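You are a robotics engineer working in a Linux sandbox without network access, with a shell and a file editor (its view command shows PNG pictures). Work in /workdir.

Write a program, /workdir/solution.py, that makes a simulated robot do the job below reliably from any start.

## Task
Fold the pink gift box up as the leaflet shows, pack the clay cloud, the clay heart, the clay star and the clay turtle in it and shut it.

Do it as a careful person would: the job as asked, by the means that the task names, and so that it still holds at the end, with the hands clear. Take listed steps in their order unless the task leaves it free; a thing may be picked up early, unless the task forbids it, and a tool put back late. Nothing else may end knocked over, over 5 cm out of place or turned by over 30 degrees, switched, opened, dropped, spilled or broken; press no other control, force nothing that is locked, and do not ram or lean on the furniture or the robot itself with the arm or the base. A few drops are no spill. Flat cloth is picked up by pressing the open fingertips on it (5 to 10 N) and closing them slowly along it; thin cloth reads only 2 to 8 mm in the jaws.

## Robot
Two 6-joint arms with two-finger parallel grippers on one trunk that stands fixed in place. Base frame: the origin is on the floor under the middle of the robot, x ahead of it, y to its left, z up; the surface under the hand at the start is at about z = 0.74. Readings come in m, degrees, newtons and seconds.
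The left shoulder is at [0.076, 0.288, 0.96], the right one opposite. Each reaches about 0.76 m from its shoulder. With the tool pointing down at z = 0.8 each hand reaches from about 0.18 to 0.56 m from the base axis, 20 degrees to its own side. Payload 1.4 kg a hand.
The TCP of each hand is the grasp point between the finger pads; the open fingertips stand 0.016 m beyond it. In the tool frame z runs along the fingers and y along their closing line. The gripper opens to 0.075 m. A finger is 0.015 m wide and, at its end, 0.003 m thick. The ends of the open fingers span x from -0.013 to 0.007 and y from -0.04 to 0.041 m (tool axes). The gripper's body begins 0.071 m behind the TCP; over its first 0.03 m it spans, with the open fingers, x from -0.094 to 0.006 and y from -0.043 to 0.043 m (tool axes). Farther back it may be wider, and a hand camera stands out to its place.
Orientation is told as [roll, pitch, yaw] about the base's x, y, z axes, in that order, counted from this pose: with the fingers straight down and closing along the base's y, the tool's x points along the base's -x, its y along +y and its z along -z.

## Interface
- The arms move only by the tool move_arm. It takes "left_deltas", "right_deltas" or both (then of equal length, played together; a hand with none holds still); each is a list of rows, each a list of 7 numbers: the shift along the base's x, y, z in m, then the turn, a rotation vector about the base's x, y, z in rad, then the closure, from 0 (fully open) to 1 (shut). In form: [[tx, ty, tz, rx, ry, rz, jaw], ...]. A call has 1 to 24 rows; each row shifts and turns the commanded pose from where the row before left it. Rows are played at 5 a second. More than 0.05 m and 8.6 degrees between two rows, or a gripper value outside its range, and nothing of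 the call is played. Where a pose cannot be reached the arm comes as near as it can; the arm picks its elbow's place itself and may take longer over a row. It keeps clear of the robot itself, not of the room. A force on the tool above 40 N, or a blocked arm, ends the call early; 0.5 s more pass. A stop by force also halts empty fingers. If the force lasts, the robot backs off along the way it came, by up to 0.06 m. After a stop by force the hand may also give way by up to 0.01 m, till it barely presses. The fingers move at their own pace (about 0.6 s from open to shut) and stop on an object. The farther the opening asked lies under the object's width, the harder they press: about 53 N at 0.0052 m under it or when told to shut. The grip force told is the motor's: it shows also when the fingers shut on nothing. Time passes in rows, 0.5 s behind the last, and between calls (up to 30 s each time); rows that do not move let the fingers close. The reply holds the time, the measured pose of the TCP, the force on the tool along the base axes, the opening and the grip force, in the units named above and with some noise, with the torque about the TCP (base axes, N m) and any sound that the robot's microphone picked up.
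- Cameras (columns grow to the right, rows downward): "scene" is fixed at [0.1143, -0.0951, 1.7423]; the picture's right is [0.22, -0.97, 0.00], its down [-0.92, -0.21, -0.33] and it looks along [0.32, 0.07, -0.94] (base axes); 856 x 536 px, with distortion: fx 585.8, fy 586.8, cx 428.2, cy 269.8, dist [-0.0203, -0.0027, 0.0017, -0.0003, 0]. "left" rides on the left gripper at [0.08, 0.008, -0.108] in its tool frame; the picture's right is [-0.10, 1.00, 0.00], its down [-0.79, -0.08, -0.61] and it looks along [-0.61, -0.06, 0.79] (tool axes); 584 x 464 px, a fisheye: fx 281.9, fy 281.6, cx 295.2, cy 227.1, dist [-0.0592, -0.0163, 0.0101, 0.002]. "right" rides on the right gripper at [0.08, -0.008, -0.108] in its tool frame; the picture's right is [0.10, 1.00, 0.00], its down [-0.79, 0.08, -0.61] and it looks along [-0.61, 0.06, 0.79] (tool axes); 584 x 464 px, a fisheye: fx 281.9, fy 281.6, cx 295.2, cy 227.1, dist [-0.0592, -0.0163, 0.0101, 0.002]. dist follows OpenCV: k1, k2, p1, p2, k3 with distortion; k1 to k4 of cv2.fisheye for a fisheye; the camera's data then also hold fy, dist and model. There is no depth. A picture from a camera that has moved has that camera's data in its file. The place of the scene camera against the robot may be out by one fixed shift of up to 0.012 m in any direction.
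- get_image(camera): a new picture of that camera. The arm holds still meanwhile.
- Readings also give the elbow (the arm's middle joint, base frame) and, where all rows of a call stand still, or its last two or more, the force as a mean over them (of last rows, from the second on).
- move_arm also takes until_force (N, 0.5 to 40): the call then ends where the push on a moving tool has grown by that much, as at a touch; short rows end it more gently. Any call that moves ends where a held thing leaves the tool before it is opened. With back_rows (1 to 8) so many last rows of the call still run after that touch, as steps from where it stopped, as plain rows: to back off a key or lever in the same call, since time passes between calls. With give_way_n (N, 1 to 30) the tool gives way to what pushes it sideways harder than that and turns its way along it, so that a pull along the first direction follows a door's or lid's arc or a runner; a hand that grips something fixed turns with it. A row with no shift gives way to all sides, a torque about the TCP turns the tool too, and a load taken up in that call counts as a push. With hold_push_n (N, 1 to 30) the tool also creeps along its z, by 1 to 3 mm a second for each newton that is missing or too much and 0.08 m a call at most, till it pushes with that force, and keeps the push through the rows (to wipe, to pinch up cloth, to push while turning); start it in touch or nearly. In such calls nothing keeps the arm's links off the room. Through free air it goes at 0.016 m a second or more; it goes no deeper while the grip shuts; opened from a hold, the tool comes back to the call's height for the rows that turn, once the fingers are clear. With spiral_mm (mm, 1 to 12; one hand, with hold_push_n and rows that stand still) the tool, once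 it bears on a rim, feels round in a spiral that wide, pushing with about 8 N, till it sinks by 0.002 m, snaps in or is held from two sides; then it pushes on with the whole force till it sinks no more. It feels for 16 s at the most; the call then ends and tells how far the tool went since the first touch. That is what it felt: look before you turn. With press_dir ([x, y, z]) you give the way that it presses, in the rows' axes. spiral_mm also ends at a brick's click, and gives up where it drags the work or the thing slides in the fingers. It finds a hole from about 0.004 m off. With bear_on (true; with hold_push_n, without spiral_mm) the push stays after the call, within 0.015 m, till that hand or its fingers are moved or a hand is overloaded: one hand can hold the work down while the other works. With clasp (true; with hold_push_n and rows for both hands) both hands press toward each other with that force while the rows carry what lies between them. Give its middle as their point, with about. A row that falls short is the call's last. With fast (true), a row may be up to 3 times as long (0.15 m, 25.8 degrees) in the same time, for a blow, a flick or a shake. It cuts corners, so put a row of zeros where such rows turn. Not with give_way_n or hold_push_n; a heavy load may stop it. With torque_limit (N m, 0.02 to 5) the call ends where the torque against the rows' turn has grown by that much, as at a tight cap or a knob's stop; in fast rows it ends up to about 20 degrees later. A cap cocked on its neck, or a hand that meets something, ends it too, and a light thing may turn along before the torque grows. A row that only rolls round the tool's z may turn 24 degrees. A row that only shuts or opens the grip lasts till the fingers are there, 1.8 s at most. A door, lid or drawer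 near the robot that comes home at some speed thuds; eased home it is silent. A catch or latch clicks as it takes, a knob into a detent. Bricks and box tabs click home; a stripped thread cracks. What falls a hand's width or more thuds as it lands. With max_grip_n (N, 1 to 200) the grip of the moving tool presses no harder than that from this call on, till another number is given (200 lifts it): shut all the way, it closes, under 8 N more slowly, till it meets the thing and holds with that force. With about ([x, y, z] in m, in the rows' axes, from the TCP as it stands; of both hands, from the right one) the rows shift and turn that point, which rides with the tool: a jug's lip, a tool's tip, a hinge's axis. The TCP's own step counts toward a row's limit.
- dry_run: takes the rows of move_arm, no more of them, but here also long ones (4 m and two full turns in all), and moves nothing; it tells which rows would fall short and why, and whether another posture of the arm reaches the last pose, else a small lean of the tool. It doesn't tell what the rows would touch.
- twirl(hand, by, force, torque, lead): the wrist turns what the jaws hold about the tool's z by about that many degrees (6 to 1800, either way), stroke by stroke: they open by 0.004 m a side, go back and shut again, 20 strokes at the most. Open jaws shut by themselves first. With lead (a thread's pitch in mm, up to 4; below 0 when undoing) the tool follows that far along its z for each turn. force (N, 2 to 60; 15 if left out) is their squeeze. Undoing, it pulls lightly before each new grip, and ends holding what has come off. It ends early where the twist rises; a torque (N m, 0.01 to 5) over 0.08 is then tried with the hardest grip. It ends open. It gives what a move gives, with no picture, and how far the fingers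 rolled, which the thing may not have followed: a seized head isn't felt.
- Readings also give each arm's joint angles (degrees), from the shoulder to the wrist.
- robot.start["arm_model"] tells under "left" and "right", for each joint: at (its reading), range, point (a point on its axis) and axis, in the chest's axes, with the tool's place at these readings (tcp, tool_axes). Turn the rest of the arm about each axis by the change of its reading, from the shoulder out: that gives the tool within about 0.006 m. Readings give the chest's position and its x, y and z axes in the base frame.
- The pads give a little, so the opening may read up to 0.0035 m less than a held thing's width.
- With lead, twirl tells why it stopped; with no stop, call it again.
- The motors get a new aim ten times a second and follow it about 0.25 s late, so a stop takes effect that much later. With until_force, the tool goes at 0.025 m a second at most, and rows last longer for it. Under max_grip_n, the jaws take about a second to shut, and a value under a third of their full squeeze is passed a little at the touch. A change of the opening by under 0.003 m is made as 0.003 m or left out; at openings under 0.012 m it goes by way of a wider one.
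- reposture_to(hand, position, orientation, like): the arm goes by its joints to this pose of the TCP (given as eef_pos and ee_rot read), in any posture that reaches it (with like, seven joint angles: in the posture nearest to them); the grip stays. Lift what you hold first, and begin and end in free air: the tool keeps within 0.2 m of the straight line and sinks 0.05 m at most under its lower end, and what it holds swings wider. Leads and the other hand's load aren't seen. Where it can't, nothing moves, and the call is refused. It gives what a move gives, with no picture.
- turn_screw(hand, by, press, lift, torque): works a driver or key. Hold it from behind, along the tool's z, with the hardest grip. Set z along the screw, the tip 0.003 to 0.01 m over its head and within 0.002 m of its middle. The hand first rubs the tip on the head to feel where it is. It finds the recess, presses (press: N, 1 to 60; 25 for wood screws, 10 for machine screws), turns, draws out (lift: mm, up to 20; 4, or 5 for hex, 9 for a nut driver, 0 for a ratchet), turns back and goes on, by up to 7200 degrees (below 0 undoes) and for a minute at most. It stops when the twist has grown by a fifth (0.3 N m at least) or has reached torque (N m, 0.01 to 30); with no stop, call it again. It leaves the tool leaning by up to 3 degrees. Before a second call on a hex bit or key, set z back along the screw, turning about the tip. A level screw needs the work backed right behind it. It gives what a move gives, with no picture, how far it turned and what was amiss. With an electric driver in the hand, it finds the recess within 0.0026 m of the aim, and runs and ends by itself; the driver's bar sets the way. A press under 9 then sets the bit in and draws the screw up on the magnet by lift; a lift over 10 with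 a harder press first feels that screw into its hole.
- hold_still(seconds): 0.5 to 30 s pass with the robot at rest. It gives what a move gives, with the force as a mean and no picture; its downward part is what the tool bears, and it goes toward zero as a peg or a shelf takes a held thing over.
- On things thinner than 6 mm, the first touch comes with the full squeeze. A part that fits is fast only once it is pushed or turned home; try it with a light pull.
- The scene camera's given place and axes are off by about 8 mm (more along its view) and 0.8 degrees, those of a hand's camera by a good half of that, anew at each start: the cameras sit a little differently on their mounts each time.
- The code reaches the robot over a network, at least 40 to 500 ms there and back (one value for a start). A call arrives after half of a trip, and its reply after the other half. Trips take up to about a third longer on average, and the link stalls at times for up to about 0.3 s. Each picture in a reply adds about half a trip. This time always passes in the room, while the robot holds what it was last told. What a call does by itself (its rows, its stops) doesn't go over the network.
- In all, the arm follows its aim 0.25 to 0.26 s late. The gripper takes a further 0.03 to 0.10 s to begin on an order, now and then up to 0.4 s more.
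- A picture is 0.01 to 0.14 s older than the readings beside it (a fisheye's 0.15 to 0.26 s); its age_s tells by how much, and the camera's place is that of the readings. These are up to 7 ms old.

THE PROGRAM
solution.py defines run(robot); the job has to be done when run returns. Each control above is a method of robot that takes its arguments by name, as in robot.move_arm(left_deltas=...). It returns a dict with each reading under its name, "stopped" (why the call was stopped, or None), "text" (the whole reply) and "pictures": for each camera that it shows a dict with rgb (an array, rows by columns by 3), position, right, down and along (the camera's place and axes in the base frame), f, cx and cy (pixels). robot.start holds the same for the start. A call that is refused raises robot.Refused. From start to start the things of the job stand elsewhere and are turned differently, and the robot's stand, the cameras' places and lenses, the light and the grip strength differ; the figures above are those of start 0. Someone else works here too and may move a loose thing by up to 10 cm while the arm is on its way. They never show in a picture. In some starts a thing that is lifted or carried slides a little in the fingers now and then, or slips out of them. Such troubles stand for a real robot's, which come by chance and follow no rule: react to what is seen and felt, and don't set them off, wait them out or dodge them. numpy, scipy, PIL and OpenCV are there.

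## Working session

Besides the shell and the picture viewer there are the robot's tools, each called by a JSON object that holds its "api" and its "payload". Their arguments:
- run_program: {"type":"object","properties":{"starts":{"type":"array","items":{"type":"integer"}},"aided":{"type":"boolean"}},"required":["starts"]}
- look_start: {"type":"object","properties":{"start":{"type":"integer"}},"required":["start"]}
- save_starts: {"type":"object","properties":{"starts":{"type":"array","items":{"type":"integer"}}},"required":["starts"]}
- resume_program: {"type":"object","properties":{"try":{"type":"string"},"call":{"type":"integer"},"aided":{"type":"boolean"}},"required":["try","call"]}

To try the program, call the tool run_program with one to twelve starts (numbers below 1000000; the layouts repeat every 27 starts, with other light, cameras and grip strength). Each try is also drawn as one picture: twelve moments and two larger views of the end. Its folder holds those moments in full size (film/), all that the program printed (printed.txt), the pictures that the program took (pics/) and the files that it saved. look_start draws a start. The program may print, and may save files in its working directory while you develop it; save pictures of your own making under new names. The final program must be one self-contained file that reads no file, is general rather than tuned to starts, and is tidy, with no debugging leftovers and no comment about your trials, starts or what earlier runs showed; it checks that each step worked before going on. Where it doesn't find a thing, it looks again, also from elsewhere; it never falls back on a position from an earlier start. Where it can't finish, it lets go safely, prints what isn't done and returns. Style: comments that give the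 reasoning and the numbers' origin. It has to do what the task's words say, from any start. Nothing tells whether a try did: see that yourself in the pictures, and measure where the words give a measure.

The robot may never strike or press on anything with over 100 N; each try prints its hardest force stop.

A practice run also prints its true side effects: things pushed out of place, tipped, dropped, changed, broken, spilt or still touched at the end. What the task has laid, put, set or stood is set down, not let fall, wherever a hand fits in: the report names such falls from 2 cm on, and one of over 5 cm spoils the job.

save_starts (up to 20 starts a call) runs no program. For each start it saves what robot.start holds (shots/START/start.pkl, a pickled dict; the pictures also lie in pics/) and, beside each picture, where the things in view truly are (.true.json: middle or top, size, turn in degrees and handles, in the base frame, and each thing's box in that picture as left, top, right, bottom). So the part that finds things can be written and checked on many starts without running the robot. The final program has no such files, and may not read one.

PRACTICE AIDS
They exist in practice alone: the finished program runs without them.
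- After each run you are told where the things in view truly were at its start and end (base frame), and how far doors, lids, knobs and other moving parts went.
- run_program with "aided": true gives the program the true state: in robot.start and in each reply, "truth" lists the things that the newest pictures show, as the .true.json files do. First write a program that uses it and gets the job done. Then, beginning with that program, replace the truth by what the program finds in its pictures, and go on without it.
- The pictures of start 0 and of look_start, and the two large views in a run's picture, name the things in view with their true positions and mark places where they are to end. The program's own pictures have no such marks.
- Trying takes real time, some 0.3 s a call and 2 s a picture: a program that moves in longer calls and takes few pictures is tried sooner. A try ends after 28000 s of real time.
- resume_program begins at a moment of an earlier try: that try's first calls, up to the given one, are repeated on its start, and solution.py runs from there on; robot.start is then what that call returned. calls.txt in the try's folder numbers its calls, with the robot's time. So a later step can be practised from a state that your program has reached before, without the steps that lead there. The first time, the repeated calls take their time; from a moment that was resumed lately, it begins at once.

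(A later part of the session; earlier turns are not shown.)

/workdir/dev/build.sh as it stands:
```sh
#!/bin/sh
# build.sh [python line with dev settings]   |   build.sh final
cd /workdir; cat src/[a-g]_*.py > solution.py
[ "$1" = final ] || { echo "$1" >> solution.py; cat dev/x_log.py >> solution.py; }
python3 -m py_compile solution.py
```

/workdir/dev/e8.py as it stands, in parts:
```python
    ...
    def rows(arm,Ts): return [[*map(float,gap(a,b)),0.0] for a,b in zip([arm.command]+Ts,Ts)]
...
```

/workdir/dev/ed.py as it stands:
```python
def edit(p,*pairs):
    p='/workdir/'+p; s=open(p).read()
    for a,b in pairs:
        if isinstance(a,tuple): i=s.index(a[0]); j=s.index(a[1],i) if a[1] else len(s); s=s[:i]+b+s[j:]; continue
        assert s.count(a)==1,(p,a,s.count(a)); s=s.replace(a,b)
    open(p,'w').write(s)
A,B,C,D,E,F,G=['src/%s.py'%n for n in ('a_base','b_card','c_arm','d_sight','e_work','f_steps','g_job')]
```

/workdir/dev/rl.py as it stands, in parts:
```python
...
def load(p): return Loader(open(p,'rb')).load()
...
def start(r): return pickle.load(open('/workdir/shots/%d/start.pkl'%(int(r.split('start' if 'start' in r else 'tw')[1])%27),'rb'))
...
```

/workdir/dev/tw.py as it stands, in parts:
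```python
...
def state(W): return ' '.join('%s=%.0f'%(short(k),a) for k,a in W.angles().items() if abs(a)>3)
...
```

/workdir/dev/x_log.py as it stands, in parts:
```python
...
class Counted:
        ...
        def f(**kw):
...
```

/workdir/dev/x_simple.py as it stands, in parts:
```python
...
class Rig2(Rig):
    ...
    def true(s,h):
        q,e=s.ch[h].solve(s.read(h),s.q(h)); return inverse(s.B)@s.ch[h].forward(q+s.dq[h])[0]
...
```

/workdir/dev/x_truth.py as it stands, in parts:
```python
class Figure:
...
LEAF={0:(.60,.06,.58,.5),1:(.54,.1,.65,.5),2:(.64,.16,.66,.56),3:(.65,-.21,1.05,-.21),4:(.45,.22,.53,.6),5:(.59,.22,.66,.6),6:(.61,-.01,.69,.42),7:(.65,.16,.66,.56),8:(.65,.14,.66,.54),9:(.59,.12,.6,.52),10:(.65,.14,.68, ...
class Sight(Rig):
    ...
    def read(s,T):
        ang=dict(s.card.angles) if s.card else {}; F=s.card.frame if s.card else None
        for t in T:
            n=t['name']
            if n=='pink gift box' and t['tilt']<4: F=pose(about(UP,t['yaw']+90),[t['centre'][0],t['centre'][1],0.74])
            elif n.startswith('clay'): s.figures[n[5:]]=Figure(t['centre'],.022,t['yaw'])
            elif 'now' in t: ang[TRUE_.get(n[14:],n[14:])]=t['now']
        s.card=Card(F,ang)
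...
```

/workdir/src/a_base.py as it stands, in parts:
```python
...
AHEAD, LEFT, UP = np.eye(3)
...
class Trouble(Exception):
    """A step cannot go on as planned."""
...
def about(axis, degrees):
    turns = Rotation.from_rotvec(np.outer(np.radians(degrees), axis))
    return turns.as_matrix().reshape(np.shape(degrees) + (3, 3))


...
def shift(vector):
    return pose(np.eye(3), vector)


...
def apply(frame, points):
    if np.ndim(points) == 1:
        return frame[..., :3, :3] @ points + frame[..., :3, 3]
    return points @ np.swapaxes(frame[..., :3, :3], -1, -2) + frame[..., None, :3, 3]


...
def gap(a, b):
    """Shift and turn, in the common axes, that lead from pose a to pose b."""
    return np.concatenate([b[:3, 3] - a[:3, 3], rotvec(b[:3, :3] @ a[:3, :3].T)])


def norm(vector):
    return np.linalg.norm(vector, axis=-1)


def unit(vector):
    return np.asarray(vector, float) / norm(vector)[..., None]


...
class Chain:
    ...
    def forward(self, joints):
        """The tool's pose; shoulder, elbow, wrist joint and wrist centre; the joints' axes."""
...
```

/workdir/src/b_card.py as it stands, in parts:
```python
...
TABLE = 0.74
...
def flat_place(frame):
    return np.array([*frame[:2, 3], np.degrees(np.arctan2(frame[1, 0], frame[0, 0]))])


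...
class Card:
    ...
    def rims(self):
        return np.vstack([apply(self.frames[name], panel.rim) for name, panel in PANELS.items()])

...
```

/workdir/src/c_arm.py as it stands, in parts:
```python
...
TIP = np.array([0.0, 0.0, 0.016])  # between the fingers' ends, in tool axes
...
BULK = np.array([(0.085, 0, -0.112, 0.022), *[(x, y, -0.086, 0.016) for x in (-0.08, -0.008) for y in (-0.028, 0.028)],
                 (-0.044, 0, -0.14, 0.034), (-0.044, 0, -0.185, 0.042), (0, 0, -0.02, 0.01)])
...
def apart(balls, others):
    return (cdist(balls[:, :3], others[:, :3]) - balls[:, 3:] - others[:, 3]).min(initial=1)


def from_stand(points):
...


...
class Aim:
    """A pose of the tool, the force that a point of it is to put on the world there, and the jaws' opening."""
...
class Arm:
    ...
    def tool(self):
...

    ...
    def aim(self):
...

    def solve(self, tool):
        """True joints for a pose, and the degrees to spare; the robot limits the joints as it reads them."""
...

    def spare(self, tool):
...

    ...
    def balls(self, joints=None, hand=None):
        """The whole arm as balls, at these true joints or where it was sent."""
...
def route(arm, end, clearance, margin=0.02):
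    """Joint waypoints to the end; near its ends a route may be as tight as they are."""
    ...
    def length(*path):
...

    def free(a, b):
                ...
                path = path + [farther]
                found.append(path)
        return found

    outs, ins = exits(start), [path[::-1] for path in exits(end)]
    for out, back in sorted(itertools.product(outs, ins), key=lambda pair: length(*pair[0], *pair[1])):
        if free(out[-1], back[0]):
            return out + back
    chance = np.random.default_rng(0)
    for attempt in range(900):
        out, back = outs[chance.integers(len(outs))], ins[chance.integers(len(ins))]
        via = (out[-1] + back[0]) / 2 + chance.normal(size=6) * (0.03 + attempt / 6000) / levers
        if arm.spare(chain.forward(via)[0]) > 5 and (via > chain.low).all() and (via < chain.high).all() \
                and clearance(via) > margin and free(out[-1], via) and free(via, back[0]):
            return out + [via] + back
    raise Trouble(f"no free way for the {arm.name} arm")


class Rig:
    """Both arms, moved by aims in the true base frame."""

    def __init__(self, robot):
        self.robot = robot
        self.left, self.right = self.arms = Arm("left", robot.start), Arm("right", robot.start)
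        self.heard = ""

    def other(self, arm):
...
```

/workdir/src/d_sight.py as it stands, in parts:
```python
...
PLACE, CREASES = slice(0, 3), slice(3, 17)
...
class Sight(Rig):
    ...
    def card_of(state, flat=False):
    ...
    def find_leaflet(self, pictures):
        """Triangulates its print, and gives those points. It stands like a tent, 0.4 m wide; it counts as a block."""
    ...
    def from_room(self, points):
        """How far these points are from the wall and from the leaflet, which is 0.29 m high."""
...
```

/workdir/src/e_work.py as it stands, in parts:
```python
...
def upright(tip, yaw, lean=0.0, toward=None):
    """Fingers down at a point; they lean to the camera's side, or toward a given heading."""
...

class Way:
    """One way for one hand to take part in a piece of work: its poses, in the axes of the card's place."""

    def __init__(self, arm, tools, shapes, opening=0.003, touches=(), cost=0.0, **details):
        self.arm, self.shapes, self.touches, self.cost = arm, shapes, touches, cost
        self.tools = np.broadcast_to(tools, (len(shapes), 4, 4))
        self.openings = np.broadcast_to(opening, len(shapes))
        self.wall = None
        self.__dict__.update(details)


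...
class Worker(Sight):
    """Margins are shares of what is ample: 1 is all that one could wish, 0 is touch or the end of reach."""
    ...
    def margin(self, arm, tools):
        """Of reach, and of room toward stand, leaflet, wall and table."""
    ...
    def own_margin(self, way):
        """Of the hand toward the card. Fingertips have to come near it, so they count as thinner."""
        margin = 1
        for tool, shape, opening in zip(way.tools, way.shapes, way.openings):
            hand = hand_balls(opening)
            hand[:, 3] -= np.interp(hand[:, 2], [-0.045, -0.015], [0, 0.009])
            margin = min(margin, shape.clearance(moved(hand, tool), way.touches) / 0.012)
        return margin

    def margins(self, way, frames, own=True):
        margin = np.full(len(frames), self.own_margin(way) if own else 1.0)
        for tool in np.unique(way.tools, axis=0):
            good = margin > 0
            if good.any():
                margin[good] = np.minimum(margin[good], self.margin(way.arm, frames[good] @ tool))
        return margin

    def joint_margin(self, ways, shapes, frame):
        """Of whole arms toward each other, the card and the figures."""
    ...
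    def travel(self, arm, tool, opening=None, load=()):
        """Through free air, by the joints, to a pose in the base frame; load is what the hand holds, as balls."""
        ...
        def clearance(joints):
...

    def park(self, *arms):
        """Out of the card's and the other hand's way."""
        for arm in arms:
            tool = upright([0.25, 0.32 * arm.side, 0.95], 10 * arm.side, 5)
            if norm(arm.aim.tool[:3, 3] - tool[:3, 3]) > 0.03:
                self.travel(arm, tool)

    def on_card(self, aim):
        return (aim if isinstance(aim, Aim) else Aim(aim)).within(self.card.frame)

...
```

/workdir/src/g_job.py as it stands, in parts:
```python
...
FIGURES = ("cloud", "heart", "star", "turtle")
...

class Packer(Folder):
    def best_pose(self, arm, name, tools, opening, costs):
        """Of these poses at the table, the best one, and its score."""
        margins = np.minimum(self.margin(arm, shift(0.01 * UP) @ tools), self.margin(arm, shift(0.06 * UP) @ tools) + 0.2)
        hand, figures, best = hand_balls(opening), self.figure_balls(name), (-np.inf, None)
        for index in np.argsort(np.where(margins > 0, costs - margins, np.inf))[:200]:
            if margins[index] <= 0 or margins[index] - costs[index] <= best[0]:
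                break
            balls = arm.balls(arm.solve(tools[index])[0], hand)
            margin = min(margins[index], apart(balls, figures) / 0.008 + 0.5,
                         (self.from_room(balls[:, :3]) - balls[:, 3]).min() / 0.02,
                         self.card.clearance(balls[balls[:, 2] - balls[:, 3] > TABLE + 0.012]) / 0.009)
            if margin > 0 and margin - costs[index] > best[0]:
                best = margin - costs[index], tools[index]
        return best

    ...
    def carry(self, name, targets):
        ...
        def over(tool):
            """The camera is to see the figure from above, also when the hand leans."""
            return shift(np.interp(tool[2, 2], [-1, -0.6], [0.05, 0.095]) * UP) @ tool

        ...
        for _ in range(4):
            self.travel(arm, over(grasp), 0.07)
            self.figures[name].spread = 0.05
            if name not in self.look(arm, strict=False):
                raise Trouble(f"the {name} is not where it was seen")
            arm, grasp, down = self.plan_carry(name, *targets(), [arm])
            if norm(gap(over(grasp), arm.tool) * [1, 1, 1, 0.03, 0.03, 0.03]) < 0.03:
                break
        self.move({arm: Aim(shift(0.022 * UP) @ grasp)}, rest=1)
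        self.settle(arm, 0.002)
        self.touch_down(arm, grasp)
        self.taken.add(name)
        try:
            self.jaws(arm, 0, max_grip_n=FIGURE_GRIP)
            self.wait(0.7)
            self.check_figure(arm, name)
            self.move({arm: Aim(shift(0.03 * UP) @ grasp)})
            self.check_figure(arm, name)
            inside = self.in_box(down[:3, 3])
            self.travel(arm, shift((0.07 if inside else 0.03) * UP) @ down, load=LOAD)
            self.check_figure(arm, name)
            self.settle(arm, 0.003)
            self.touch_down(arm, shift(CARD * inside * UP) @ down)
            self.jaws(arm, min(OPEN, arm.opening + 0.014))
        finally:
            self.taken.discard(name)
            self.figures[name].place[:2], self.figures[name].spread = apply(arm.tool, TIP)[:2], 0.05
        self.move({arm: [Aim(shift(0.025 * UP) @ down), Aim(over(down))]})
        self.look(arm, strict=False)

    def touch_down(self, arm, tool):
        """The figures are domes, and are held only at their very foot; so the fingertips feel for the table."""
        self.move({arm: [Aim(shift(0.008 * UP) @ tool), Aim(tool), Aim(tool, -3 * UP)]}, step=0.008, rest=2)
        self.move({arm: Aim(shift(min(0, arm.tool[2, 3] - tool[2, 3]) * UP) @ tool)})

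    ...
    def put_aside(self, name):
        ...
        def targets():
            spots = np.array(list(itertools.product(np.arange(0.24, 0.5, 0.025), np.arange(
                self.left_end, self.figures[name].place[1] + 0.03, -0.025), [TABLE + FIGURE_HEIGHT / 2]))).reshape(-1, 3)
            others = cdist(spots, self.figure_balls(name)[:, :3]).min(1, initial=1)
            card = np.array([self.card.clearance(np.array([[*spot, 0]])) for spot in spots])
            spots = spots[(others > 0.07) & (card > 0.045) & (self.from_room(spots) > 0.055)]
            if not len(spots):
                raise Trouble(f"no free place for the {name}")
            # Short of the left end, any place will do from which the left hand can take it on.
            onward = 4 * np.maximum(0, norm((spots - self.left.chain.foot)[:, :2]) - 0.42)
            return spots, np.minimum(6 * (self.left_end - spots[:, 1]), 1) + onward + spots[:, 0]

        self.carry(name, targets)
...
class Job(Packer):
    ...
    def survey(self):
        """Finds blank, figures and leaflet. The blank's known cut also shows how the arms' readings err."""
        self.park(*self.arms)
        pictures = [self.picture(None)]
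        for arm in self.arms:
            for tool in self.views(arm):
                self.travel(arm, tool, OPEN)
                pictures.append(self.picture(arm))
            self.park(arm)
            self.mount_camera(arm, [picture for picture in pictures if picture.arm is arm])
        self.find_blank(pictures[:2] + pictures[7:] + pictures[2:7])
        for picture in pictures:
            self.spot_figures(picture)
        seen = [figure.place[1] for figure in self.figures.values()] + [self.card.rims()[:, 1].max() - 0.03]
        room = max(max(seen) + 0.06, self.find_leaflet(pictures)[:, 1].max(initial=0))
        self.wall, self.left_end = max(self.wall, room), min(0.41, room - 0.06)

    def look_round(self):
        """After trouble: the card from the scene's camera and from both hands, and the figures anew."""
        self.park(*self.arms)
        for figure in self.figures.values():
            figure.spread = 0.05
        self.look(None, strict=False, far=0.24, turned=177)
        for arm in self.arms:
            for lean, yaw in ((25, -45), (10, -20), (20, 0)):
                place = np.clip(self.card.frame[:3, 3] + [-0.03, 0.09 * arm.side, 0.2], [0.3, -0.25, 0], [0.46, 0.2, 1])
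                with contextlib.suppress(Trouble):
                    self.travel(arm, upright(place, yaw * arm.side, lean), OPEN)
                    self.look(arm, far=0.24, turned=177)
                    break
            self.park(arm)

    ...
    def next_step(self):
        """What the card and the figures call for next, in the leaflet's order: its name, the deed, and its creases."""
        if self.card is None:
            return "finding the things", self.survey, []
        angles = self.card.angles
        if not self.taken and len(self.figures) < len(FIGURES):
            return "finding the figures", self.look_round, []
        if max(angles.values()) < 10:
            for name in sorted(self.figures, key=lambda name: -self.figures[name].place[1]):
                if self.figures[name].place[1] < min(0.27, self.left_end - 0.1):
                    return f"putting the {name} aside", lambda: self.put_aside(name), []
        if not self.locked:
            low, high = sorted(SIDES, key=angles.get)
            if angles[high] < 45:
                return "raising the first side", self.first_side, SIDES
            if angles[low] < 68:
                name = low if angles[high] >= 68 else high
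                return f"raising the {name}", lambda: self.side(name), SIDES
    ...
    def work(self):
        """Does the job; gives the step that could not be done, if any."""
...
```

```bash
cd /workdir; cat > dev/kin.py <<'E'
"""planner-only run: every move succeeds. kin.py LAYOUT... [stop=word] [v=1]"""
import os; os.environ['OMP_NUM_THREADS']='1'
exec(open('/workdir/dev/rl.py').read()); import json,traceback
exec(open('/workdir/dev/x_truth.py').read().split('\n')[5])
O=dict(a.split('=') for a in sys.argv[1:] if '=' in a); NS=[int(a) for a in sys.argv[1:] if '=' not in a]
def play(s,rows,options):
    s.rows+=len(next(iter(rows.values())))+4
    for a in rows:
        a.joints=a.goal.copy(); a.reading=a.chain.forward(a.joints)[0]
        a.opening=a.wanted_opening or (.035 if 0<len(s.taken)<4 else .0087 if 'front' in [f.name for f in traceback.extract_stack()] else .0023)
    s.heard+='click'
Rig.play=play
def wait(s,t): s.rows+=t*5
Rig.wait=wait
def look(s,arm,strict=True,**k): s.rows+=8; return list(s.figures)
Sight.look=look; Worker.robot_allows=lambda *a: True
def survey(s):
    T={t['name']:t for f in glob.glob(f'/workdir/shots/{N%27}/pics/*.true.json') for t in json.load(open(f))['things']}; b=T['pink gift box']
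    rng=np.random.default_rng(N); j=(N>=27)*1.
    s.state[PLACE]=np.array([*b['centre'][:2],np.radians((b['yaw']+270)%360-180)])+j*rng.normal(size=3)*[.01,.01,.03]; s.card=s.card_of(s.state)
    for a in s.arms: a.offsets=j*rng.normal(size=6)*np.radians([1.5,.8,.8,3,2,3])
    for k in FIGURES:
        t=T['clay '+k]; g=np.stack(np.meshgrid(np.linspace(-1,1,21),np.linspace(-1,1,21),0),-1).reshape(-1,3); g=g[norm(g)<=1]*[.026 if k=='cloud' else .019,.017,0]
        s.figures[k]=Figure(np.array([*t['centre'][:2],.75]),g@about(UP,t['yaw']).T,.002)
    a,b=np.array(LEAF[N%27]).reshape(2,2); d=unit(b-a); A=np.array([[d[1],-d[0]],d]); s.leaflet=A,np.array([A@a-.025,A@b+[.15,.015]])
    s.bounds(np.array([[*a,0],[*b,0]]))
Job.survey=survey
_choose=Worker.choose
def choose(s,*a,**k):
    p=_choose(s,*a,**k); s.last=p; return p
Worker.choose=choose
_next=Job.next_step
def next_step(s):
    st=_next(s)
    if s.name: OUT.append(s.name+(':%.2f'%s.last.score if s.last else '')+('@%.2f,%.2f,%.0f'%tuple(flat_place(s.card.frame)) if O.get('v') and s.last else ''))
    s.last=None; s.name=st and ''.join(w[:2] for w in st[0].split() if w not in('the',))
    return None if st and O.get('stop','#') in st[0] else st
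Job.next_step=next_step
def print_(*a): OUT.append('[%s]'%' '.join(map(str,a)).split(': ')[-1])
Job.look_round=lambda s: s.park(*s.arms)
_p=print
for N in NS:
    OUT=[]; t=time.time(); print=print_
    S=Job(types.SimpleNamespace(start=start('x_start%d'%N),Refused=KeyError)); S.rows=0; S.name=None
    try: left=S.work()
    except Exception: left=traceback.format_exc()[-600:]
    print=_p; print(N,'LEFT '+left if left else 'ok','%.0fs robot %.0fs'%(time.time()-t,S.rows/5),' '.join(OUT[1:]),flush=True)
E
cat > dev/kin.sh <<'E'
#!/bin/sh
cd /workdir; S="$1"; shift; for n in $S; do echo $n; done | xargs -P 2 -I{} sh -c "timeout 400 python3 dev/kin.py {} $* 2>&1 | tail -12" | sort -n
E
chmod +x dev/kin.sh; python3 - <<'E'
exec(open('dev/ed.py').read())
edit(G,(('        seen = [figure.place[1] for','    def look_round'),'''        self.bounds(self.find_leaflet(pictures))

    def bounds(self, printed):
        """Room and table go at least as far to the left as the things on it, and the leaflet's print."""
        seen = [figure.place[1] + 0.06 for figure in self.figures.values()]
        room = max(*seen, *printed[:, 1], self.card.rims()[:, 1].max() + 0.03)
        self.wall, self.left_end = max(self.wall, room), min(0.41, room - 0.06)

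'''))
E
time dev/kin.sh "$(seq 0 26)" stop=ears | cut -c1-260
```

```text
0 ok 3s robot 283s puclas puheas putuas putuas pustas pustas rafisi:0.93 ralesi:0.48
1 ok 3s robot 264s puheas putuas putuas pustas pustas rafisi:0.80 rarisi:0.50
2 LEFT putting the star aside 1s robot 67s puheas puclas [the right hand cannot reach that far] pustas [the right hand cannot reach that far] pustas [the right hand cannot reach that far] pustas [the right hand cannot reach that far] pustas [the right hand can
3 LEFT putting the heart aside 1s robot 112s putuas pustas puheas [no free place for the heart] puheas [no free place for the heart] puheas [no free place for the heart] puheas [no free place for the heart] puheas
4 LEFT raising the first side 3s robot 120s putuas pustas pustas [no way to reach it] rafisi [no way to reach it] rafisi [no way to reach it] rafisi [no way to reach it] rafisi [no way to reach it] rafisi
5 ok 3s robot 234s puheas putuas putuas pustas rafisi:0.88 rarisi:0.47
6 ok 3s robot 249s puheas puclas pustas putuas putuas rafisi:0.88 ralesi:0.45
7 ok 3s robot 268s puheas puclas [there is no room for the left hand] pustas pustas putuas putuas rafisi:0.80 rarisi:0.47
8 LEFT putting the turtle aside 4s robot 90s puclas [no free way for the right arm] putuas [no free way for the right arm] putuas [the right hand cannot reach that far] putuas [the right hand cannot reach that far] putuas [the right hand cannot reach that far]
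9 ok 5s robot 259s puclas puheas pustas putuas putuas rafisi:0.82 rarisi:0.51
10 ok 3s robot 260s puclas pustas pustas putuas putuas rafisi:0.88 ralesi:0.46
11 LEFT raising the first side 4s robot 153s puclas pustas pustas putuas [no way to reach it] rafisi [no way to reach it] rafisi [no way to reach it] rafisi [no way to reach it] rafisi [no way to reach it] rafisi
12 ok 3s robot 290s puclas puheas pustas pustas putuas putuas rafisi:0.88 ralesi:0.42
13 ok 4s robot 254s puheas pustas pustas putuas putuas rafisi:0.82 rarisi:0.51
14 LEFT raising the first side 3s robot 176s puheas puclas putuas pustas pustas [no way to reach it] rafisi [no way to reach it] rafisi [no way to reach it] rafisi [no way to reach it] rafisi [no way to reach it] rafisi
15 ok 3s robot 229s puheas pustas putuas putuas rafisi:0.88 ralesi:0.47
16 ok 3s robot 203s puclas putuas pustas rafisi:0.82 ralesi:0.47
17 LEFT putting the turtle aside 2s robot 130s puclas puheas pustas [there is no room for the left hand] putuas [there is no room for the left hand] putuas [there is no room for the left hand] putuas [there is no room for the left hand] putuas putuas
18 ok 4s robot 293s puclas puheas pustas pustas putuas putuas rafisi:0.92 rarisi:0.49
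19 ok 2s robot 196s puclas putuas pustas rafisi:0.93 rarisi:0.48
20 LEFT putting the turtle aside 1s robot 68s puclas puheas [the right hand cannot reach that far] putuas [the right hand cannot reach that far] putuas [the right hand cannot reach that far] putuas [the right hand cannot reach that far] putuas [the right hand 
21 ok 3s robot 288s puheas puclas pustas putuas putuas rafisi:0.81 [no way to reach it] ralesi:0.88 ralesi:0.22
22 ok 4s robot 225s puclas pustas putuas putuas rafisi:0.88 ralesi:0.44
23 LEFT putting the star aside 45s robot 104s puheas puclas putuas [no free way for the right arm] pustas [no free way for the right arm] pustas [no free way for the right arm] pustas [no free way for the right arm] pustas [no free way for the right arm] pusta
24 LEFT raising the first side 38s robot 128s puclas puheas pustas putuas [no way to reach it] rafisi [no way to reach it] rafisi [no way to reach it] rafisi [no way to reach it] rafisi [no way to reach it] rafisi
25 ok 15s robot 255s puheas puclas pustas [no free way for the right arm] putuas putuas putuas rafisi:0.91 ralesi:0.46
26 LEFT raising the left side 5s robot 298s puheas puclas pustas putuas rafisi:0.91 [no way to reach it] ralesi:1.00 [no way to reach it] ralesi [no way to reach it] ralesi [no way to reach it] ralesi [no way to reach it] ralesi
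real	1m33.949s
user	2m57.988s
sys	0m1.945s
```

```bash
cd /workdir; cat >> dev/kin.py <<'E'
E
python3 - <<'E'
exec(open('/workdir/dev/ed.py').read())
edit('dev/kin.py',("Job.look_round=","""_wd=Job.withdraw
def withdraw(s):
    if O.get('why'):
        tb=sys.exc_info()[2]; fr=[f for f,_ in traceback.walk_tb(tb)]; _p(sys.exc_info()[1],[(f.f_code.co_name,f.f_lineno) for f in fr[1:]]); globals()['FR']={f.f_code.co_name:f.f_locals for f in fr}; exec(open(O['why']).read(),globals()); sys.exit()
    _wd(s)
Job.withdraw=withdraw
Job.look_round="""))
E
cat > /tmp/w1.py <<'E'
L=FR.get('travel') or FR.get('move'); a=L['arm']; T=L['tool'] if 'tool' in L else L['aims'][-1].tool
q,sp=a.solve(T); _p('tip',apply(T,TIP),'z',T[:3,2],'q',np.degrees(q),sp,a.chain.solve(T)[1],'from',apply(a.tool,TIP),a.tool[:3,2],np.degrees(a.joints))
if 'clearance' in L:
    for j in (q,a.goal+a.offsets):
        b=a.balls(j,L['hand']); p,r=b[:,:3],b[:,3]; _p('clear %.3f'%L['clearance'](j),'table %.3f stand %.3f room %.3f fig %.3f other %.3f card %.3f'%((p[:,2]-r).min()-TABLE,(from_stand(p)-r)[p[:,2]-r<1].min(),(S.from_room(p)-r).min(),apart(b,L['figures']),apart(b,L['other']),S.card.clearance(b)))
E
for n in 2 8 20 23 25 7 17; do echo == $n; python3 dev/kin.py $n why=/tmp/w1.py | cut -c1-250; done
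```

```text
== 2
the right hand cannot reach that far [('<lambda>', 220), ('put_aside', 124), ('carry', 68), ('travel', 229)]
tip [ 0.75 -0.22  0.83] z [ 0.74 -0.   -0.67] q [ 8.05 80.57 15.68 36.03 95.98  5.41] -3.371854694013249 -3.371854694013249 from [ 0.25 -0.32  0.95] [ 0.09 -0.02 -1.  ] [ -6.52 -13.06 118.62  69.45  90.3    3.47]
== 8
no free way for the right arm [('<lambda>', 220), ('put_aside', 124), ('carry', 93), ('travel', 246), ('route', 172)]
tip [0.24 0.34 0.78] z [ 0.    0.82 -0.57] q [ 70.77  64.66  64.    -2.1   74.35 -11.31] 37.880495962517685 37.880495962517685 from [ 0.75 -0.13  0.78] [ 0.79  0.21 -0.57] [13.81 78.94 35.21 10.86 89.03 -0.68]
clear -0.002 table 0.024 stand -0.002 room 0.194 fig 0.049 other 0.029 card 0.022
clear 0.011 table 0.024 stand 0.013 room 0.208 fig 0.011 other 0.463 card 0.024
== 20
the right hand cannot reach that far [('<lambda>', 220), ('put_aside', 124), ('carry', 68), ('travel', 229)]
tip [ 0.76 -0.18  0.85] z [ 0.79  0.21 -0.57] q [ 8.81 78.02 22.25 24.89 84.93 -3.56] -2.1752311872254015 -2.1752311872254015 from [ 0.25 -0.32  0.95] [ 0.09 -0.02 -1.  ] [ -6.48 -13.03 118.6   69.43  90.31   3.51]
== 23
no free way for the right arm [('<lambda>', 220), ('put_aside', 124), ('carry', 68), ('travel', 246), ('route', 172)]
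tip [ 0.44 -0.28  0.79] z [ 0.  0. -1.] q [  9.28  35.31  99.28  45.41  90.   -80.72] 37.27719535316219 102.21982863637774 from [0.27 0.33 0.83] [ 0.    0.74 -0.67] [ 68.6   64.85  46.78  22.41  74.27 -14.69]
clear 0.029 table 0.049 stand 0.204 room 0.237 fig 0.029 other 0.492 card 0.078
clear -0.036 table 0.087 stand 0.025 room 0.124 fig 0.062 other -0.006 card 0.127
== 25
no free way for the right arm [('<lambda>', 220), ('put_aside', 124), ('carry', 68), ('travel', 246), ('route', 172)]
tip [ 0.43 -0.31  0.79] z [ 0.  0. -1.] q [  5.7   32.29 104.33  43.37  90.   -84.3 ] 33.696922117745004 112.33137159934121 from [0.26 0.33 0.83] [ 0.    0.74 -0.67] [ 68.8   66.89  42.73  24.38  74.41 -14.55]
clear 0.029 table 0.049 stand 0.191 room 0.256 fig 0.029 other 0.513 card 0.103
clear -0.037 table 0.087 stand 0.025 room 0.109 fig 0.062 other -0.007 card 0.155
== 7
there is no room for the left hand [('<lambda>', 220), ('put_aside', 124), ('carry', 68), ('travel', 244)]
tip [ 0.32 -0.29  0.82] z [ 0.17 -0.63 -0.75] q [-64.87  65.62  43.78  30.05  96.63   7.68] 11.947582126178368 11.947582126178368 from [0.34 0.41 0.79] [ 0.  0. -1.] [ 28.94  18.91 125.24  35.85  90.   -91.06]
clear -0.026 table 0.078 stand 0.043 room 0.345 fig 0.053 other 0.004 card 0.099
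clear 0.030 table 0.049 stand 0.073 room 0.055 fig 0.030 other 0.549 card 0.176
== 17
there is no room for the left hand [('<lambda>', 220), ('put_aside', 124), ('carry', 68), ('travel', 244)]
tip [ 0.25 -0.3   0.82] z [-0.   -0.66 -0.75] q [-70.06  62.67  49.28  28.79 102.93  15.31] 17.88953529957629 17.88953529957629 from [0.25 0.32 0.95] [ 0.09  0.02 -1.  ] [  6.53 -13.08 118.65  69.44  89.7   -3.46]
clear -0.043 table 0.078 stand 0.008 room 0.237 fig 0.053 other -0.013 card 0.098
clear 0.054 table 0.209 stand 0.054 room 0.059 fig 0.177 other 0.507 card 0.311
```

```bash
cd /workdir; python3 - <<'E'
exec(open('/workdir/dev/ed.py').read())
edit(G,
('''class Packer(Folder):
''','''def raised(tool, height):
    """A hand that leans far is near the end of its reach, so it also draws back as it rises."""
    level = tool[..., :3, 2] * [1, 1, 0]
    return shift(height * (UP - level * np.interp(norm(level), [0.45, 0.7], [0, 0.7])[..., None])) @ tool


class Packer(Folder):
'''),
("np.minimum(self.margin(arm, shift(0.01 * UP) @ tools), self.margin(arm, shift(0.06 * UP) @ tools) + 0.2)","np.minimum(self.margin(arm, raised(tools, 0.01)), self.margin(arm, raised(tools, 0.07)))"),
('''        for index in np.argsort(np.where(margins > 0''','''        other = self.other(arm)
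        parked = other.balls(other.solve(parking(other))[0])
        for index in np.argsort(np.where(margins > 0'''),
("apart(balls, figures) / 0.008 + 0.5,\n","apart(balls, figures) / 0.008 + 0.5, apart(balls, parked) / 0.04 - 1.5,\n"),
("shift(np.interp(tool[2, 2], [-1, -0.6], [0.05, 0.095]) * UP) @ tool","raised(tool, np.interp(tool[2, 2], [-1, -0.6], [0.05, 0.095]))"),
("Aim(shift(0.022 * UP) @ grasp)","Aim(raised(grasp, 0.022))"),("Aim(shift(0.03 * UP) @ grasp)","Aim(raised(grasp, 0.03))"),
("shift((0.07 if inside else 0.03) * UP) @ down","raised(down, 0.07 if inside else 0.03)"),("Aim(shift(0.025 * UP) @ down)","Aim(raised(down, 0.025))"),
("Aim(shift(0.008 * UP) @ tool), Aim(tool)","Aim(raised(tool, 0.008)), Aim(tool)"),
("            return spots, np.minimum(6 * (self.left_end - spots[:, 1]), 1) + onward + spots[:, 0]\n",
"            there = spots[:, 1] > self.aside + 0.02\n            return spots, np.where(there, 3 * (self.left_end - spots[:, 1]), 0.65 + onward) + spots[:, 0]\n"),
("min(0.27, self.left_end - 0.1):","self.aside:"),
("        self.wall, self.left_end = max(self.wall, room), min(0.41, room - 0.06)\n","        self.wall, self.left_end = max(self.wall, room), min(0.41, room - 0.06)\n        self.aside = min(0.27, self.left_end - 0.09)\n"))
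edit(E,("class Way:",'''def parking(arm):
    """Out of the card's and the other hand's way."""
    return upright([0.25, 0.32 * arm.side, 0.95], 10 * arm.side, 5)


class Way:'''),
(("    def park(self","    def on_card"),'''    def park(self, *arms):
        for arm in arms:
            if norm(gap(arm.aim.tool, parking(arm))[:3]) > 0.03:
                self.travel(arm, parking(arm))

'''))
E
cat > /tmp/w2.py <<'E'
L=FR['choose']; L=[f.f_locals for f,_ in traceback.walk_tb(sys.exc_info()[2]) if f.f_code.co_name=='choose'][-1]; fr=S.card.frame; _p(flat_place(fr))
rows=[]
for w in L['ways']:
    T=fr@w.tools; q,sp=w.arm.solve(T); P=apply(T,BULK[:,:3]); r=BULK[:,3]; st=getattr(w,'second',None)
    m=[sp.min()/15,(from_stand(P)-r).min()/.025,(S.from_room(P)-r).min()/.04,(P[...,2]-r-TABLE)[:,:-1].min()/.015,S.own_margin(w),S.joint_margin([w],w.shapes,fr)]
    rows.append((min(m),w.arm.name,st and (st.name,st.facing,st.lean,st.along),np.round(m,1),sp.argmin(),np.degrees(q[sp.argmin()]).round()))
for x in sorted(rows,key=lambda x:-x[0])[:4]: _p(*x[1:])
_p('opts',len(L.get('options',())),'checked',len(L.get('checked',())))
E
for n in 4 11 14 24; do echo == $n; python3 dev/kin.py $n why=/tmp/w2.py | cut -c1-250; done
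```

```text
== 4
no way to reach it [('first_side', 128), ('choose', 30), ('choose', 206)]
[  0.3    0.08 -12.  ]
left ('left side', -1, 18, 0.0) [2.3 0.4 0.4 2.5 1.  0.4] 3 [ -7.  22. 140.  -1. 125.  -6.]
left ('left side', -1, 28, 0.0) [ 1.6 -0.   0.4  2.3  1.   0.5] 3 [ -7.  18. 152. -20. 123. -13.]
left ('left side', -1, 38, 0.0) [ 0.9 -0.6 -0.1  1.4  1.   0.8] 3 [ -8.  19. 162. -43. 120. -20.]
right ('right side', -1, 18, 0.0) [-1.4  0.2  4.9  2.5  1.   1. ] 2 [  28.   30.  155.  -25.   41. -139.]
opts 0 checked 0
== 11
no way to reach it [('first_side', 128), ('choose', 30), ('choose', 206)]
[ 0.32 -0.08  8.  ]
right ('right side', 1, 18, 0.0) [2.4 0.9 5.3 2.5 1.  1. ] 2 [-12.  37. 130.   9.  38.  -9.]
right ('right side', 1, 28, 0.0) [1.6 0.4 5.3 2.3 1.  1. ] 3 [  6.  19. 151. -22.  59.  16.]
right ('right side', 1, 38, 0.0) [ 0.9 -0.2  5.   1.4  1.   1. ] 3 [  8.  21. 161. -45.  63.  23.]
left ('left side', -1, 18, 0.0) [ 1.3 -0.9  3.6  2.5  1.   1. ] 2 [-26.  36. 156. -59. 116. -54.]
opts 0 checked 0
== 14
no way to reach it [('first_side', 128), ('choose', 30), ('choose', 206)]
[  0.4   -0.04 -31.  ]
left ('left side', -1, 28, 0.0) [2.3 5.7 0.8 2.3 1.  1. ] 2 [-11.  56.  90.  14. 143.  -3.]
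left ('left side', -1, 38, 0.0) [0.9 5.2 0.6 1.4 1.  1. ] 1 [-36.  66.  45.  69.  87.  -5.]
left ('left side', -1, 18, 0.0) [2.4 5.7 0.4 2.5 1.  1. ] 2 [-12.  65.  69.  41. 142.   8.]
right ('right side', 1, 18, 0.0) [ 0.5 -0.5  5.   2.5  1.   1. ] 2 [  6.  39. 168. -75.  67.  56.]
opts 0 checked 0
== 24
no way to reach it [('first_side', 128), ('choose', 30), ('choose', 206)]
[  0.45  -0.05 -38.  ]
right ('right side', 1, 18, 0.0) [0.8 1.  5.1 2.5 1.  1. ] 2 [  9.  38. 162. -71.  74.  63.]
right ('right side', 1, 28, 0.0) [0.2 0.3 5.1 2.3 1.  1. ] 2 [ 17.  43. 166. -85.  89.  68.]
left ('left side', -1, 28, 0.0) [ 0.6  8.4 -0.4  2.3  1.   1. ] 2 [-12.  79.  40.  48. 145.   7.]
right ('right side', 1, 38, 0.0) [-0.5 -0.5  5.   1.4  1.   1. ] 2 [ 26.  49. 168. -95. 107.  73.]
opts 0 checked 0
```

```bash
cd /workdir; cat >> /tmp/w2.py <<'E'
_p({k:(len(v) if hasattr(v,'__len__') else v) for k,v in L.items() if k in('helpers','options','checked','nodes','frames','room','margin')})
_p([(w.arm.name,m) for w,m,c in L['helpers']][:3],[(w.arm.name,m) for w,m,c in L['rated'](L['ways'])])
E
python3 dev/kin.py 11 why=/tmp/w2.py | cut -c1-450 | tail -3; grep -n "def choose" -A12 src/e_work.py | tail -5
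```

```text
opts 0 checked 0
{'nodes': 1, 'options': 0, 'helpers': 161, 'checked': 0, 'frames': 1, 'room': 1}
[('left', array([1.])), ('left', array([1.])), ('left', array([1.]))] []
179-        # Sliding the card far costs time and is a risk; so is a new grip.
180-        away = norm(nodes - here)
181-        toll = 0.018 * away + 0.04 * (away > 0) + self.fickle * self.chance.random(len(nodes))
182-
183-        def rated(candidates):
```

```bash
cd /workdir; python3 - <<'E'
exec(open('/workdir/dev/ed.py').read())
edit(E,("        margin = 1\n        for tool, shape, opening","        margin = 1.0\n        for tool, shape, opening"),("    def margins(self, way, frames, own=True):\n        margin = np.full(len(frames), self.own_margin(way) if own else 1.0)","    def margins(self, way, frames):\n        margin = np.full(len(frames), self.own_margin(way))"))
E
grep -n "own=" src/*.py; time dev/kin.sh "$(seq 0 26)" | cut -c1-420
```

```text
0 ok 30s robot 974s puclas puheas putuas putuas pustas pustas rafisi:0.93 ralesi:0.48 fo4ea:0.85 fo3ea:0.85 fo2ea:0.50 fo1ea:0.75 rafr:0.57 rofrov:0.76 raba:0.75 belewi:0.67 beriwi:0.70 befl:0.29 past:0.99 pacl patu pahe shli:0.71
1 ok 34s robot 1060s puheas putuas putuas pustas pustas rafisi:0.80 rarisi:0.45 fo4ea:0.74 fo3ea:0.74 fo2ea:0.87 fo1ea:0.51 rafr:0.38 rofrov:0.75 raba:0.68 belewi:0.81 beriwi:0.72 befl:0.18 pacl:0.92 patu pahe past shli:0.74
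2 ok 36s robot 962s puheas puclas pustas pustas putuas putuas rafisi:0.93 rarisi:0.52 fo4ea:0.75 fo3ea:0.70 fo2ea:0.70 fo1ea:0.90 rafr:0.58 rofrov:0.78 raba:0.77 belewi:0.81 beriwi:0.69 befl:0.65 pahe:1.00 past patu pacl shli:0.69
3 LEFT putting the heart aside 1s robot 112s putuas pustas puheas [no free place for the heart] puheas [no free place for the heart] puheas [no free place for the heart] puheas [no free place for the heart] puheas
4 LEFT raising the first side 18s robot 196s putuas pustas pustas [no free way for the left arm] rafisi:0.15 [no free way for the left arm] rafisi:0.10 [no free way for the left arm] rafisi:-0.33 [no free way for the left arm] rafisi:-0.40 [no free way for the left arm] rafisi:-0.44
5 ok 35s robot 992s puheas putuas putuas pustas pustas rafisi:0.88 rarisi:0.47 fo4ea:0.74 fo3ea:0.71 fo2ea:0.71 fo1ea:0.89 rafr:0.52 rofrov:0.77 raba:0.79 belewi:0.82 beriwi:0.70 befl:0.23 pacl:1.00 pahe patu past shli:0.74
6 ok 31s robot 964s puheas puclas pustas pustas putuas putuas rafisi:0.88 ralesi:0.45 fo4ea:0.85 fo3ea:0.86 fo2ea:0.45 fo1ea:0.44 rafr:0.59 rofrov:0.77 raba:0.77 belewi:0.79 beriwi:0.68 befl:0.69 pacl:1.00 pahe past patu shli:0.68
7 ok 38s robot 986s puheas puclas pustas pustas putuas putuas rafisi:0.80 rarisi:0.46 fo4ea:0.74 fo3ea:0.69 fo2ea:0.69 fo1ea:0.90 rafr:0.53 rofrov:0.81 raba:0.78 belewi:0.80 beriwi:0.71 befl:0.67 patu:0.96 pahe pacl [no free way for the left arm] past past shli:0.71
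8 ok 34s robot 904s puclas putuas pustas pustas rafisi:1.00 rarisi:0.42 fo4ea:0.75 fo3ea:0.68 fo2ea:0.68 fo1ea:0.91 rafr:0.53 rofrov:0.81 raba:0.78 belewi:0.80 beriwi:0.70 befl:0.70 pahe:1.00 patu pacl past shli:0.70
9 ok 33s robot 994s puclas puheas pustas pustas putuas putuas rafisi:0.82 rarisi:0.51 fo4ea:0.75 fo3ea:0.69 fo2ea:0.69 fo1ea:0.90 rafr:0.52 rofrov:0.79 raba:0.76 belewi:0.82 beriwi:0.72 befl:0.39 past:1.00 patu pacl [no free way for the left arm] pahe pahe shli:0.69
10 ok 34s robot 976s puclas pustas pustas putuas putuas rafisi:0.88 ralesi:0.46 fo4ea:0.85 fo3ea:0.85 fo2ea:0.70 fo1ea:0.90 rafr:0.43 rofrov:0.78 raba:0.79 belewi:0.80 beriwi:0.71 befl:0.49 pahe:1.00 pacl past patu shli:0.69
11 ok 31s robot 1014s puclas pustas pustas putuas putuas rafisi:0.92 ralesi:0.46 fo4ea:0.85 fo3ea:0.81 fo2ea:0.61 fo1ea:0.74 rafr:0.53 rofrov:0.75 raba:0.69 belewi:0.81 beriwi:0.72 befl:0.50 pahe:0.82 past pacl [no free way for the left arm] patu patu shli:0.73
12 ok 31s robot 1020s puclas puheas pustas pustas putuas putuas rafisi:0.88 ralesi:0.42 fo4ea:0.85 fo3ea:0.83 fo2ea:0.61 fo1ea:0.81 rafr:0.41 rofrov:0.75 raba:0.72 belewi:0.82 beriwi:0.72 befl:0.14 patu:0.99 pahe pacl past shli:0.61
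13 ok 34s robot 991s puheas pustas pustas putuas putuas rafisi:0.82 rarisi:0.51 fo4ea:0.75 fo3ea:0.70 fo2ea:0.70 fo1ea:0.91 rafr:0.44 rofrov:0.75 raba:0.72 belewi:0.82 beriwi:0.72 befl:0.21 pacl:1.00 pahe past patu shli:0.73
14 ok 30s robot 968s puheas puclas putuas pustas pustas rafisi:1.00 rarisi:0.50 fo4ea:0.75 fo3ea:0.73 fo2ea:0.73 fo1ea:0.84 rafr:0.58 rofrov:0.79 raba:0.76 belewi:0.80 beriwi:0.70 befl:0.61 past:1.00 patu pahe pacl shli:0.69
15 ok 39s robot 985s puheas pustas pustas putuas putuas rafisi:0.88 ralesi:0.47 fo4ea:0.85 fo3ea:0.85 fo2ea:0.70 fo1ea:0.86 rafr:0.40 rofrov:0.78 raba:0.77 belewi:0.81 beriwi:0.72 befl:0.48 pacl:0.94 pahe past patu shli:0.70
16 ok 33s robot 1040s puclas putuas putuas pustas pustas rafisi:0.82 ralesi:0.47 fo4ea:0.85 fo3ea:0.85 fo2ea:0.68 fo1ea:0.89 rafr:0.40 rofrov:0.82 raba:0.77 belewi:0.63 beriwi:0.75 befl:0.20 pahe:0.86 pacl past patu shli:0.72
17 ok 30s robot 1017s puclas puheas pustas pustas putuas putuas rafisi:0.91 rarisi:0.58 fo4ea:0.76 fo3ea:0.73 fo2ea:0.89 fo1ea:0.49 rafr:0.58 rofrov:0.74 raba:0.73 belewi:0.64 beriwi:0.62 befl:0.25 pahe:1.00 patu pacl past shli:0.62
18 ok 36s robot 1010s puclas puheas pustas pustas putuas putuas rafisi:0.92 rarisi:0.49 fo4ea:0.76 fo3ea:0.73 fo2ea:0.73 fo1ea:0.87 rafr:0.58 rofrov:0.78 raba:0.77 belewi:0.79 beriwi:0.69 befl:0.55 [no free way for the left arm] patu:1.00 patu:0.90 pahe past pacl shli:0.69
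19 ok 39s robot 942s puclas putuas pustas rafisi:0.93 rarisi:0.48 fo4ea:0.75 fo3ea:0.70 fo2ea:0.70 fo1ea:0.88 rafr:0.48 [no free way for the left arm] rofrov:0.75 rofrov:0.69 raba:0.77 belewi:0.79 beriwi:0.71 befl:0.20 pahe:0.86 pacl patu past shli:0.71
20 LEFT putting the turtle aside 2s robot 153s puclas puheas [the right hand cannot reach that far] putuas [the right hand cannot reach that far] putuas [the right hand cannot reach that far] putuas [the right hand cannot reach that far] putuas [the right hand cannot reach that far] putuas
21 ok 34s robot 1040s puheas puclas pustas pustas putuas putuas rafisi:0.81 ralesi:0.41 fo4ea:0.85 fo3ea:0.76 fo2ea:0.49 fo1ea:0.69 rafr:0.48 [no free way for the left arm] rofrov:0.74 rofrov:0.57 raba:0.74 belewi:0.54 beriwi:0.70 befl:0.24 patu:0.87 pacl pahe past shli:0.71
22 ok 31s robot 971s puclas pustas pustas putuas putuas rafisi:0.88 ralesi:0.44 fo4ea:0.85 fo3ea:0.85 fo2ea:0.47 fo1ea:0.67 rafr:0.58 rofrov:0.75 raba:0.71 belewi:0.75 beriwi:0.67 befl:0.40 past:1.00 pahe pacl patu shli:0.63
23 ok 28s robot 1026s puheas puclas putuas putuas pustas pustas rafisi:0.93 rarisi:0.50 fo4ea:0.75 fo3ea:0.73 fo2ea:0.73 fo1ea:0.86 rafr:0.50 rofrov:0.78 raba:0.77 belewi:0.67 beriwi:0.70 befl:0.23 patu:0.88 past pacl pahe shli:0.73
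24 ok 33s robot 998s puclas puheas pustas pustas putuas putuas rafisi:0.86 ralesi:0.43 fo4ea:0.85 fo3ea:0.85 fo2ea:0.60 fo1ea:0.68 rafr:0.62 rofrov:0.82 raba:0.71 belewi:0.61 beriwi:0.72 befl:0.68 pahe:1.00 pacl past patu shli:0.70
25 ok 30s robot 979s puheas puclas pustas pustas putuas putuas rafisi:0.91 ralesi:0.46 fo4ea:0.85 fo3ea:0.86 fo2ea:0.50 fo1ea:0.73 rafr:0.58 rofrov:0.78 raba:0.76 belewi:0.76 beriwi:0.71 befl:0.21 pacl:0.99 patu pahe past shli:0.71
26 ok 27s robot 1043s puheas puclas pustas pustas putuas putuas rafisi:0.91 ralesi:0.43 fo4ea:0.79 fo3ea:0.72 fo2ea:0.27 fo1ea:0.08 rafr:0.55 rofrov:0.75 raba:0.60 belewi:0.47 beriwi:0.57 befl:0.13 patu:0.96 pahe pacl past shli:0.73
real	7m6.518s
user	13m22.226s
sys	0m11.948s
```

```bash
cd /workdir; for n in 20 4; do echo == $n; python3 dev/kin.py $n why=/tmp/w1.py | cut -c1-250; done; (python3 dev/kin.py 19 why=/tmp/w1.py > /tmp/a.txt & python3 dev/kin.py 9 why=/tmp/w1.py > /tmp/b.txt; wait; python3 dev/kin.py 18 why=/tmp/w1.py ; cat /tmp/a.txt /tmp/b.txt) | cut -c1-250
```

```text
== 20
the right hand cannot reach that far [('<lambda>', 230), ('put_aside', 133), ('carry', 85), ('touch_down', 107), ('move', 191)]
tip [ 0.77 -0.18  0.75] z [ 0.79  0.21 -0.57] q [ 8.82 92.77 13.73 18.65 84.94 -3.56] -3.777943887013066 -3.777943887013066 from [ 0.76 -0.18  0.77] [ 0.79  0.21 -0.57] [ 8.68 77.87 39.26  8.03 84.83 -3.63]
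== 4
no free way for the left arm [('first_side', 134), ('hold_and_lift', 113), ('lift_edge', 89), ('hover', 267), ('travel', 251), ('route', 172)]
tip [0.33 0.19 0.76] z [ 0.22 -0.22 -0.95] q [-16.18  18.32 135.66  10.16  98.53  -6.69] 39.34317394945111 171.7102065325219 from [0.25 0.32 0.95] [ 0.09  0.02 -1.  ] [  6.49 -13.05 118.61  69.45  89.69  -3.49]
clear 0.013 table 0.014 stand 0.020 room 0.018 fig 0.063 other 0.087 card 0.016
clear 0.055 table 0.209 stand 0.055 room 0.099 fig 0.176 other 0.246 card 0.218
no free way for the left arm [('<lambda>', 252), ('pack', 154), ('carry', 101), ('travel', 251), ('route', 172)]
tip [ 0.39 -0.02  0.81] z [ 0.  0. -1.] q [-39.03  45.63  76.2   58.17  90.   -99.03] 18.97248664566158 58.12521546092706 from [0.34 0.32 0.77] [ 0.  0. -1.] [ -0.81  24.75 122.42  32.82  90.    29.19]
clear 0.029 table 0.067 stand 0.142 room 0.161 fig 0.274 other 0.194 card 0.029
clear 0.023 table 0.027 stand 0.060 room 0.098 fig 0.036 other 0.520 card 0.023
no free way for the left arm [('front', 297), ('bring', 324), ('take', 300), ('hover', 267), ('travel', 251), ('route', 172)]
tip [ 0.46 -0.03  0.81] z [ 0.2  -0.43 -0.88] q [-36.33  46.74  77.21  30.41 103.28  12.03] 57.59453811464878 59.92935889607704 from [0.37 0.07 0.79] [ 0.01 -0.84 -0.54] [-10.47  42.39 118.9    2.36 145.55 -41.49]
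clear 0.021 table 0.062 stand 0.183 room 0.114 fig 0.232 other 0.269 card 0.021
clear 0.017 table 0.027 stand 0.087 room 0.076 fig 0.105 other 0.409 card 0.017
no free way for the left arm [('<lambda>', 252), ('pack', 154), ('carry', 76), ('travel', 251), ('route', 172)]
tip [0.39 0.41 0.8 ] z [-0.11  0.39 -0.91] q [ 13.4   26.65 109.52  44.54  66.01 -91.75] 26.245595977273958 122.62363683575009 from [0.46 0.06 0.79] [ 0. -0. -1.] [-36.8   51.32  70.58  58.1   90.    83.2 ]
clear 0.009 table 0.060 stand 0.145 room 0.047 fig 0.038 other 0.539 card 0.009
clear 0.013 table 0.049 stand 0.185 room 0.046 fig 0.021 other 0.286 card 0.013
```

```bash
cd /workdir; python3 - <<'E'
exec(open('/workdir/dev/ed.py').read())
edit(C,(("    chance = np.random.default_rng(0)\n    for attempt in range(900):","class Rig:"),'''    # Else trees grow from both ends till they meet.
    chance = np.random.default_rng(0)
    for attempt in range(500):
        out, back = outs[chance.integers(len(outs))], ins[chance.integers(len(ins))]
        via = out[-1] + chance.random() * (back[0] - out[-1]) + chance.normal(size=6) * (0.03 + attempt / 6000) / levers
        if (via < chain.low).any() or (via > chain.high).any() or arm.spare(chain.forward(via)[0]) < 5 \\
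                or clearance(via) < margin:
            continue
        out, back = min(outs, key=lambda path: length(path[-1], via)), min(ins, key=lambda path: length(via, path[0]))
        there, onward = free(out[-1], via), free(via, back[0])
        outs += [out + [via]] * there
        ins += [[via] + back] * onward
        if there and onward:
            path, kept = out + [via] + back, [start]
            while len(path) > 1:
                path = path[next((n for n in range(len(path) - 1, 1, -1) if free(path[0], path[n])), 1):]
                kept.append(path[0])
            return kept
    if margin > 0.006:
        return route(arm, end, clearance, margin / 2)
    raise Trouble(f"no free way for the {arm.name} arm")


'''))
edit(G,("        margins = np.minimum(self.margin(arm, raised(tools, 0.01)), self.margin(arm, raised(tools, 0.07)))\n",
"        margins = np.min([self.margin(arm, raised(tools, height)) for height in (0.01, 0.07)]\n                         + [(arm.spare(tools) + 2) / 15], 0)\n"))
s=open(C).read().replace("path, kept = out + [via] + back, [start]","path, shorter = out + [via] + back, [start]").replace("kept.append(path[0])","shorter.append(path[0])").replace("return kept","return shorter"); open(C,'w').write(s)
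E
dev/kin.sh "4 20 19 9" | cut -c1-420; dev/build.sh "GUARD=True"
```

```text
4 ok 36s robot 977s putuas pustas pustas rafisi:0.82 rarisi:0.52 fo4ea:0.76 fo3ea:0.70 fo2ea:0.70 fo1ea:0.90 rafr:0.39 rofrov:0.64 raba:0.78 belewi:0.80 beriwi:0.70 befl:0.14 past:0.87 pacl patu pahe shli:0.72
9 ok 34s robot 989s puclas puheas pustas pustas putuas putuas rafisi:0.82 rarisi:0.51 fo4ea:0.75 fo3ea:0.69 fo2ea:0.69 fo1ea:0.90 rafr:0.52 rofrov:0.79 raba:0.76 belewi:0.82 beriwi:0.72 befl:0.39 past:1.00 patu pacl pahe shli:0.69
19 ok 33s robot 932s puclas putuas pustas rafisi:0.93 rarisi:0.48 fo4ea:0.75 fo3ea:0.70 fo2ea:0.70 fo1ea:0.88 rafr:0.48 rofrov:0.75 raba:0.75 belewi:0.79 beriwi:0.71 befl:0.20 pahe:0.86 pacl patu past shli:0.71
20 ok 35s robot 944s puclas puheas putuas pustas pustas rafisi:0.88 rarisi:0.34 fo4ea:0.76 fo3ea:0.68 fo2ea:0.68 fo1ea:0.91 rafr:0.58 rofrov:0.79 raba:0.78 belewi:0.78 beriwi:0.71 befl:0.59 patu:1.00 pacl pahe past shli:0.67
```

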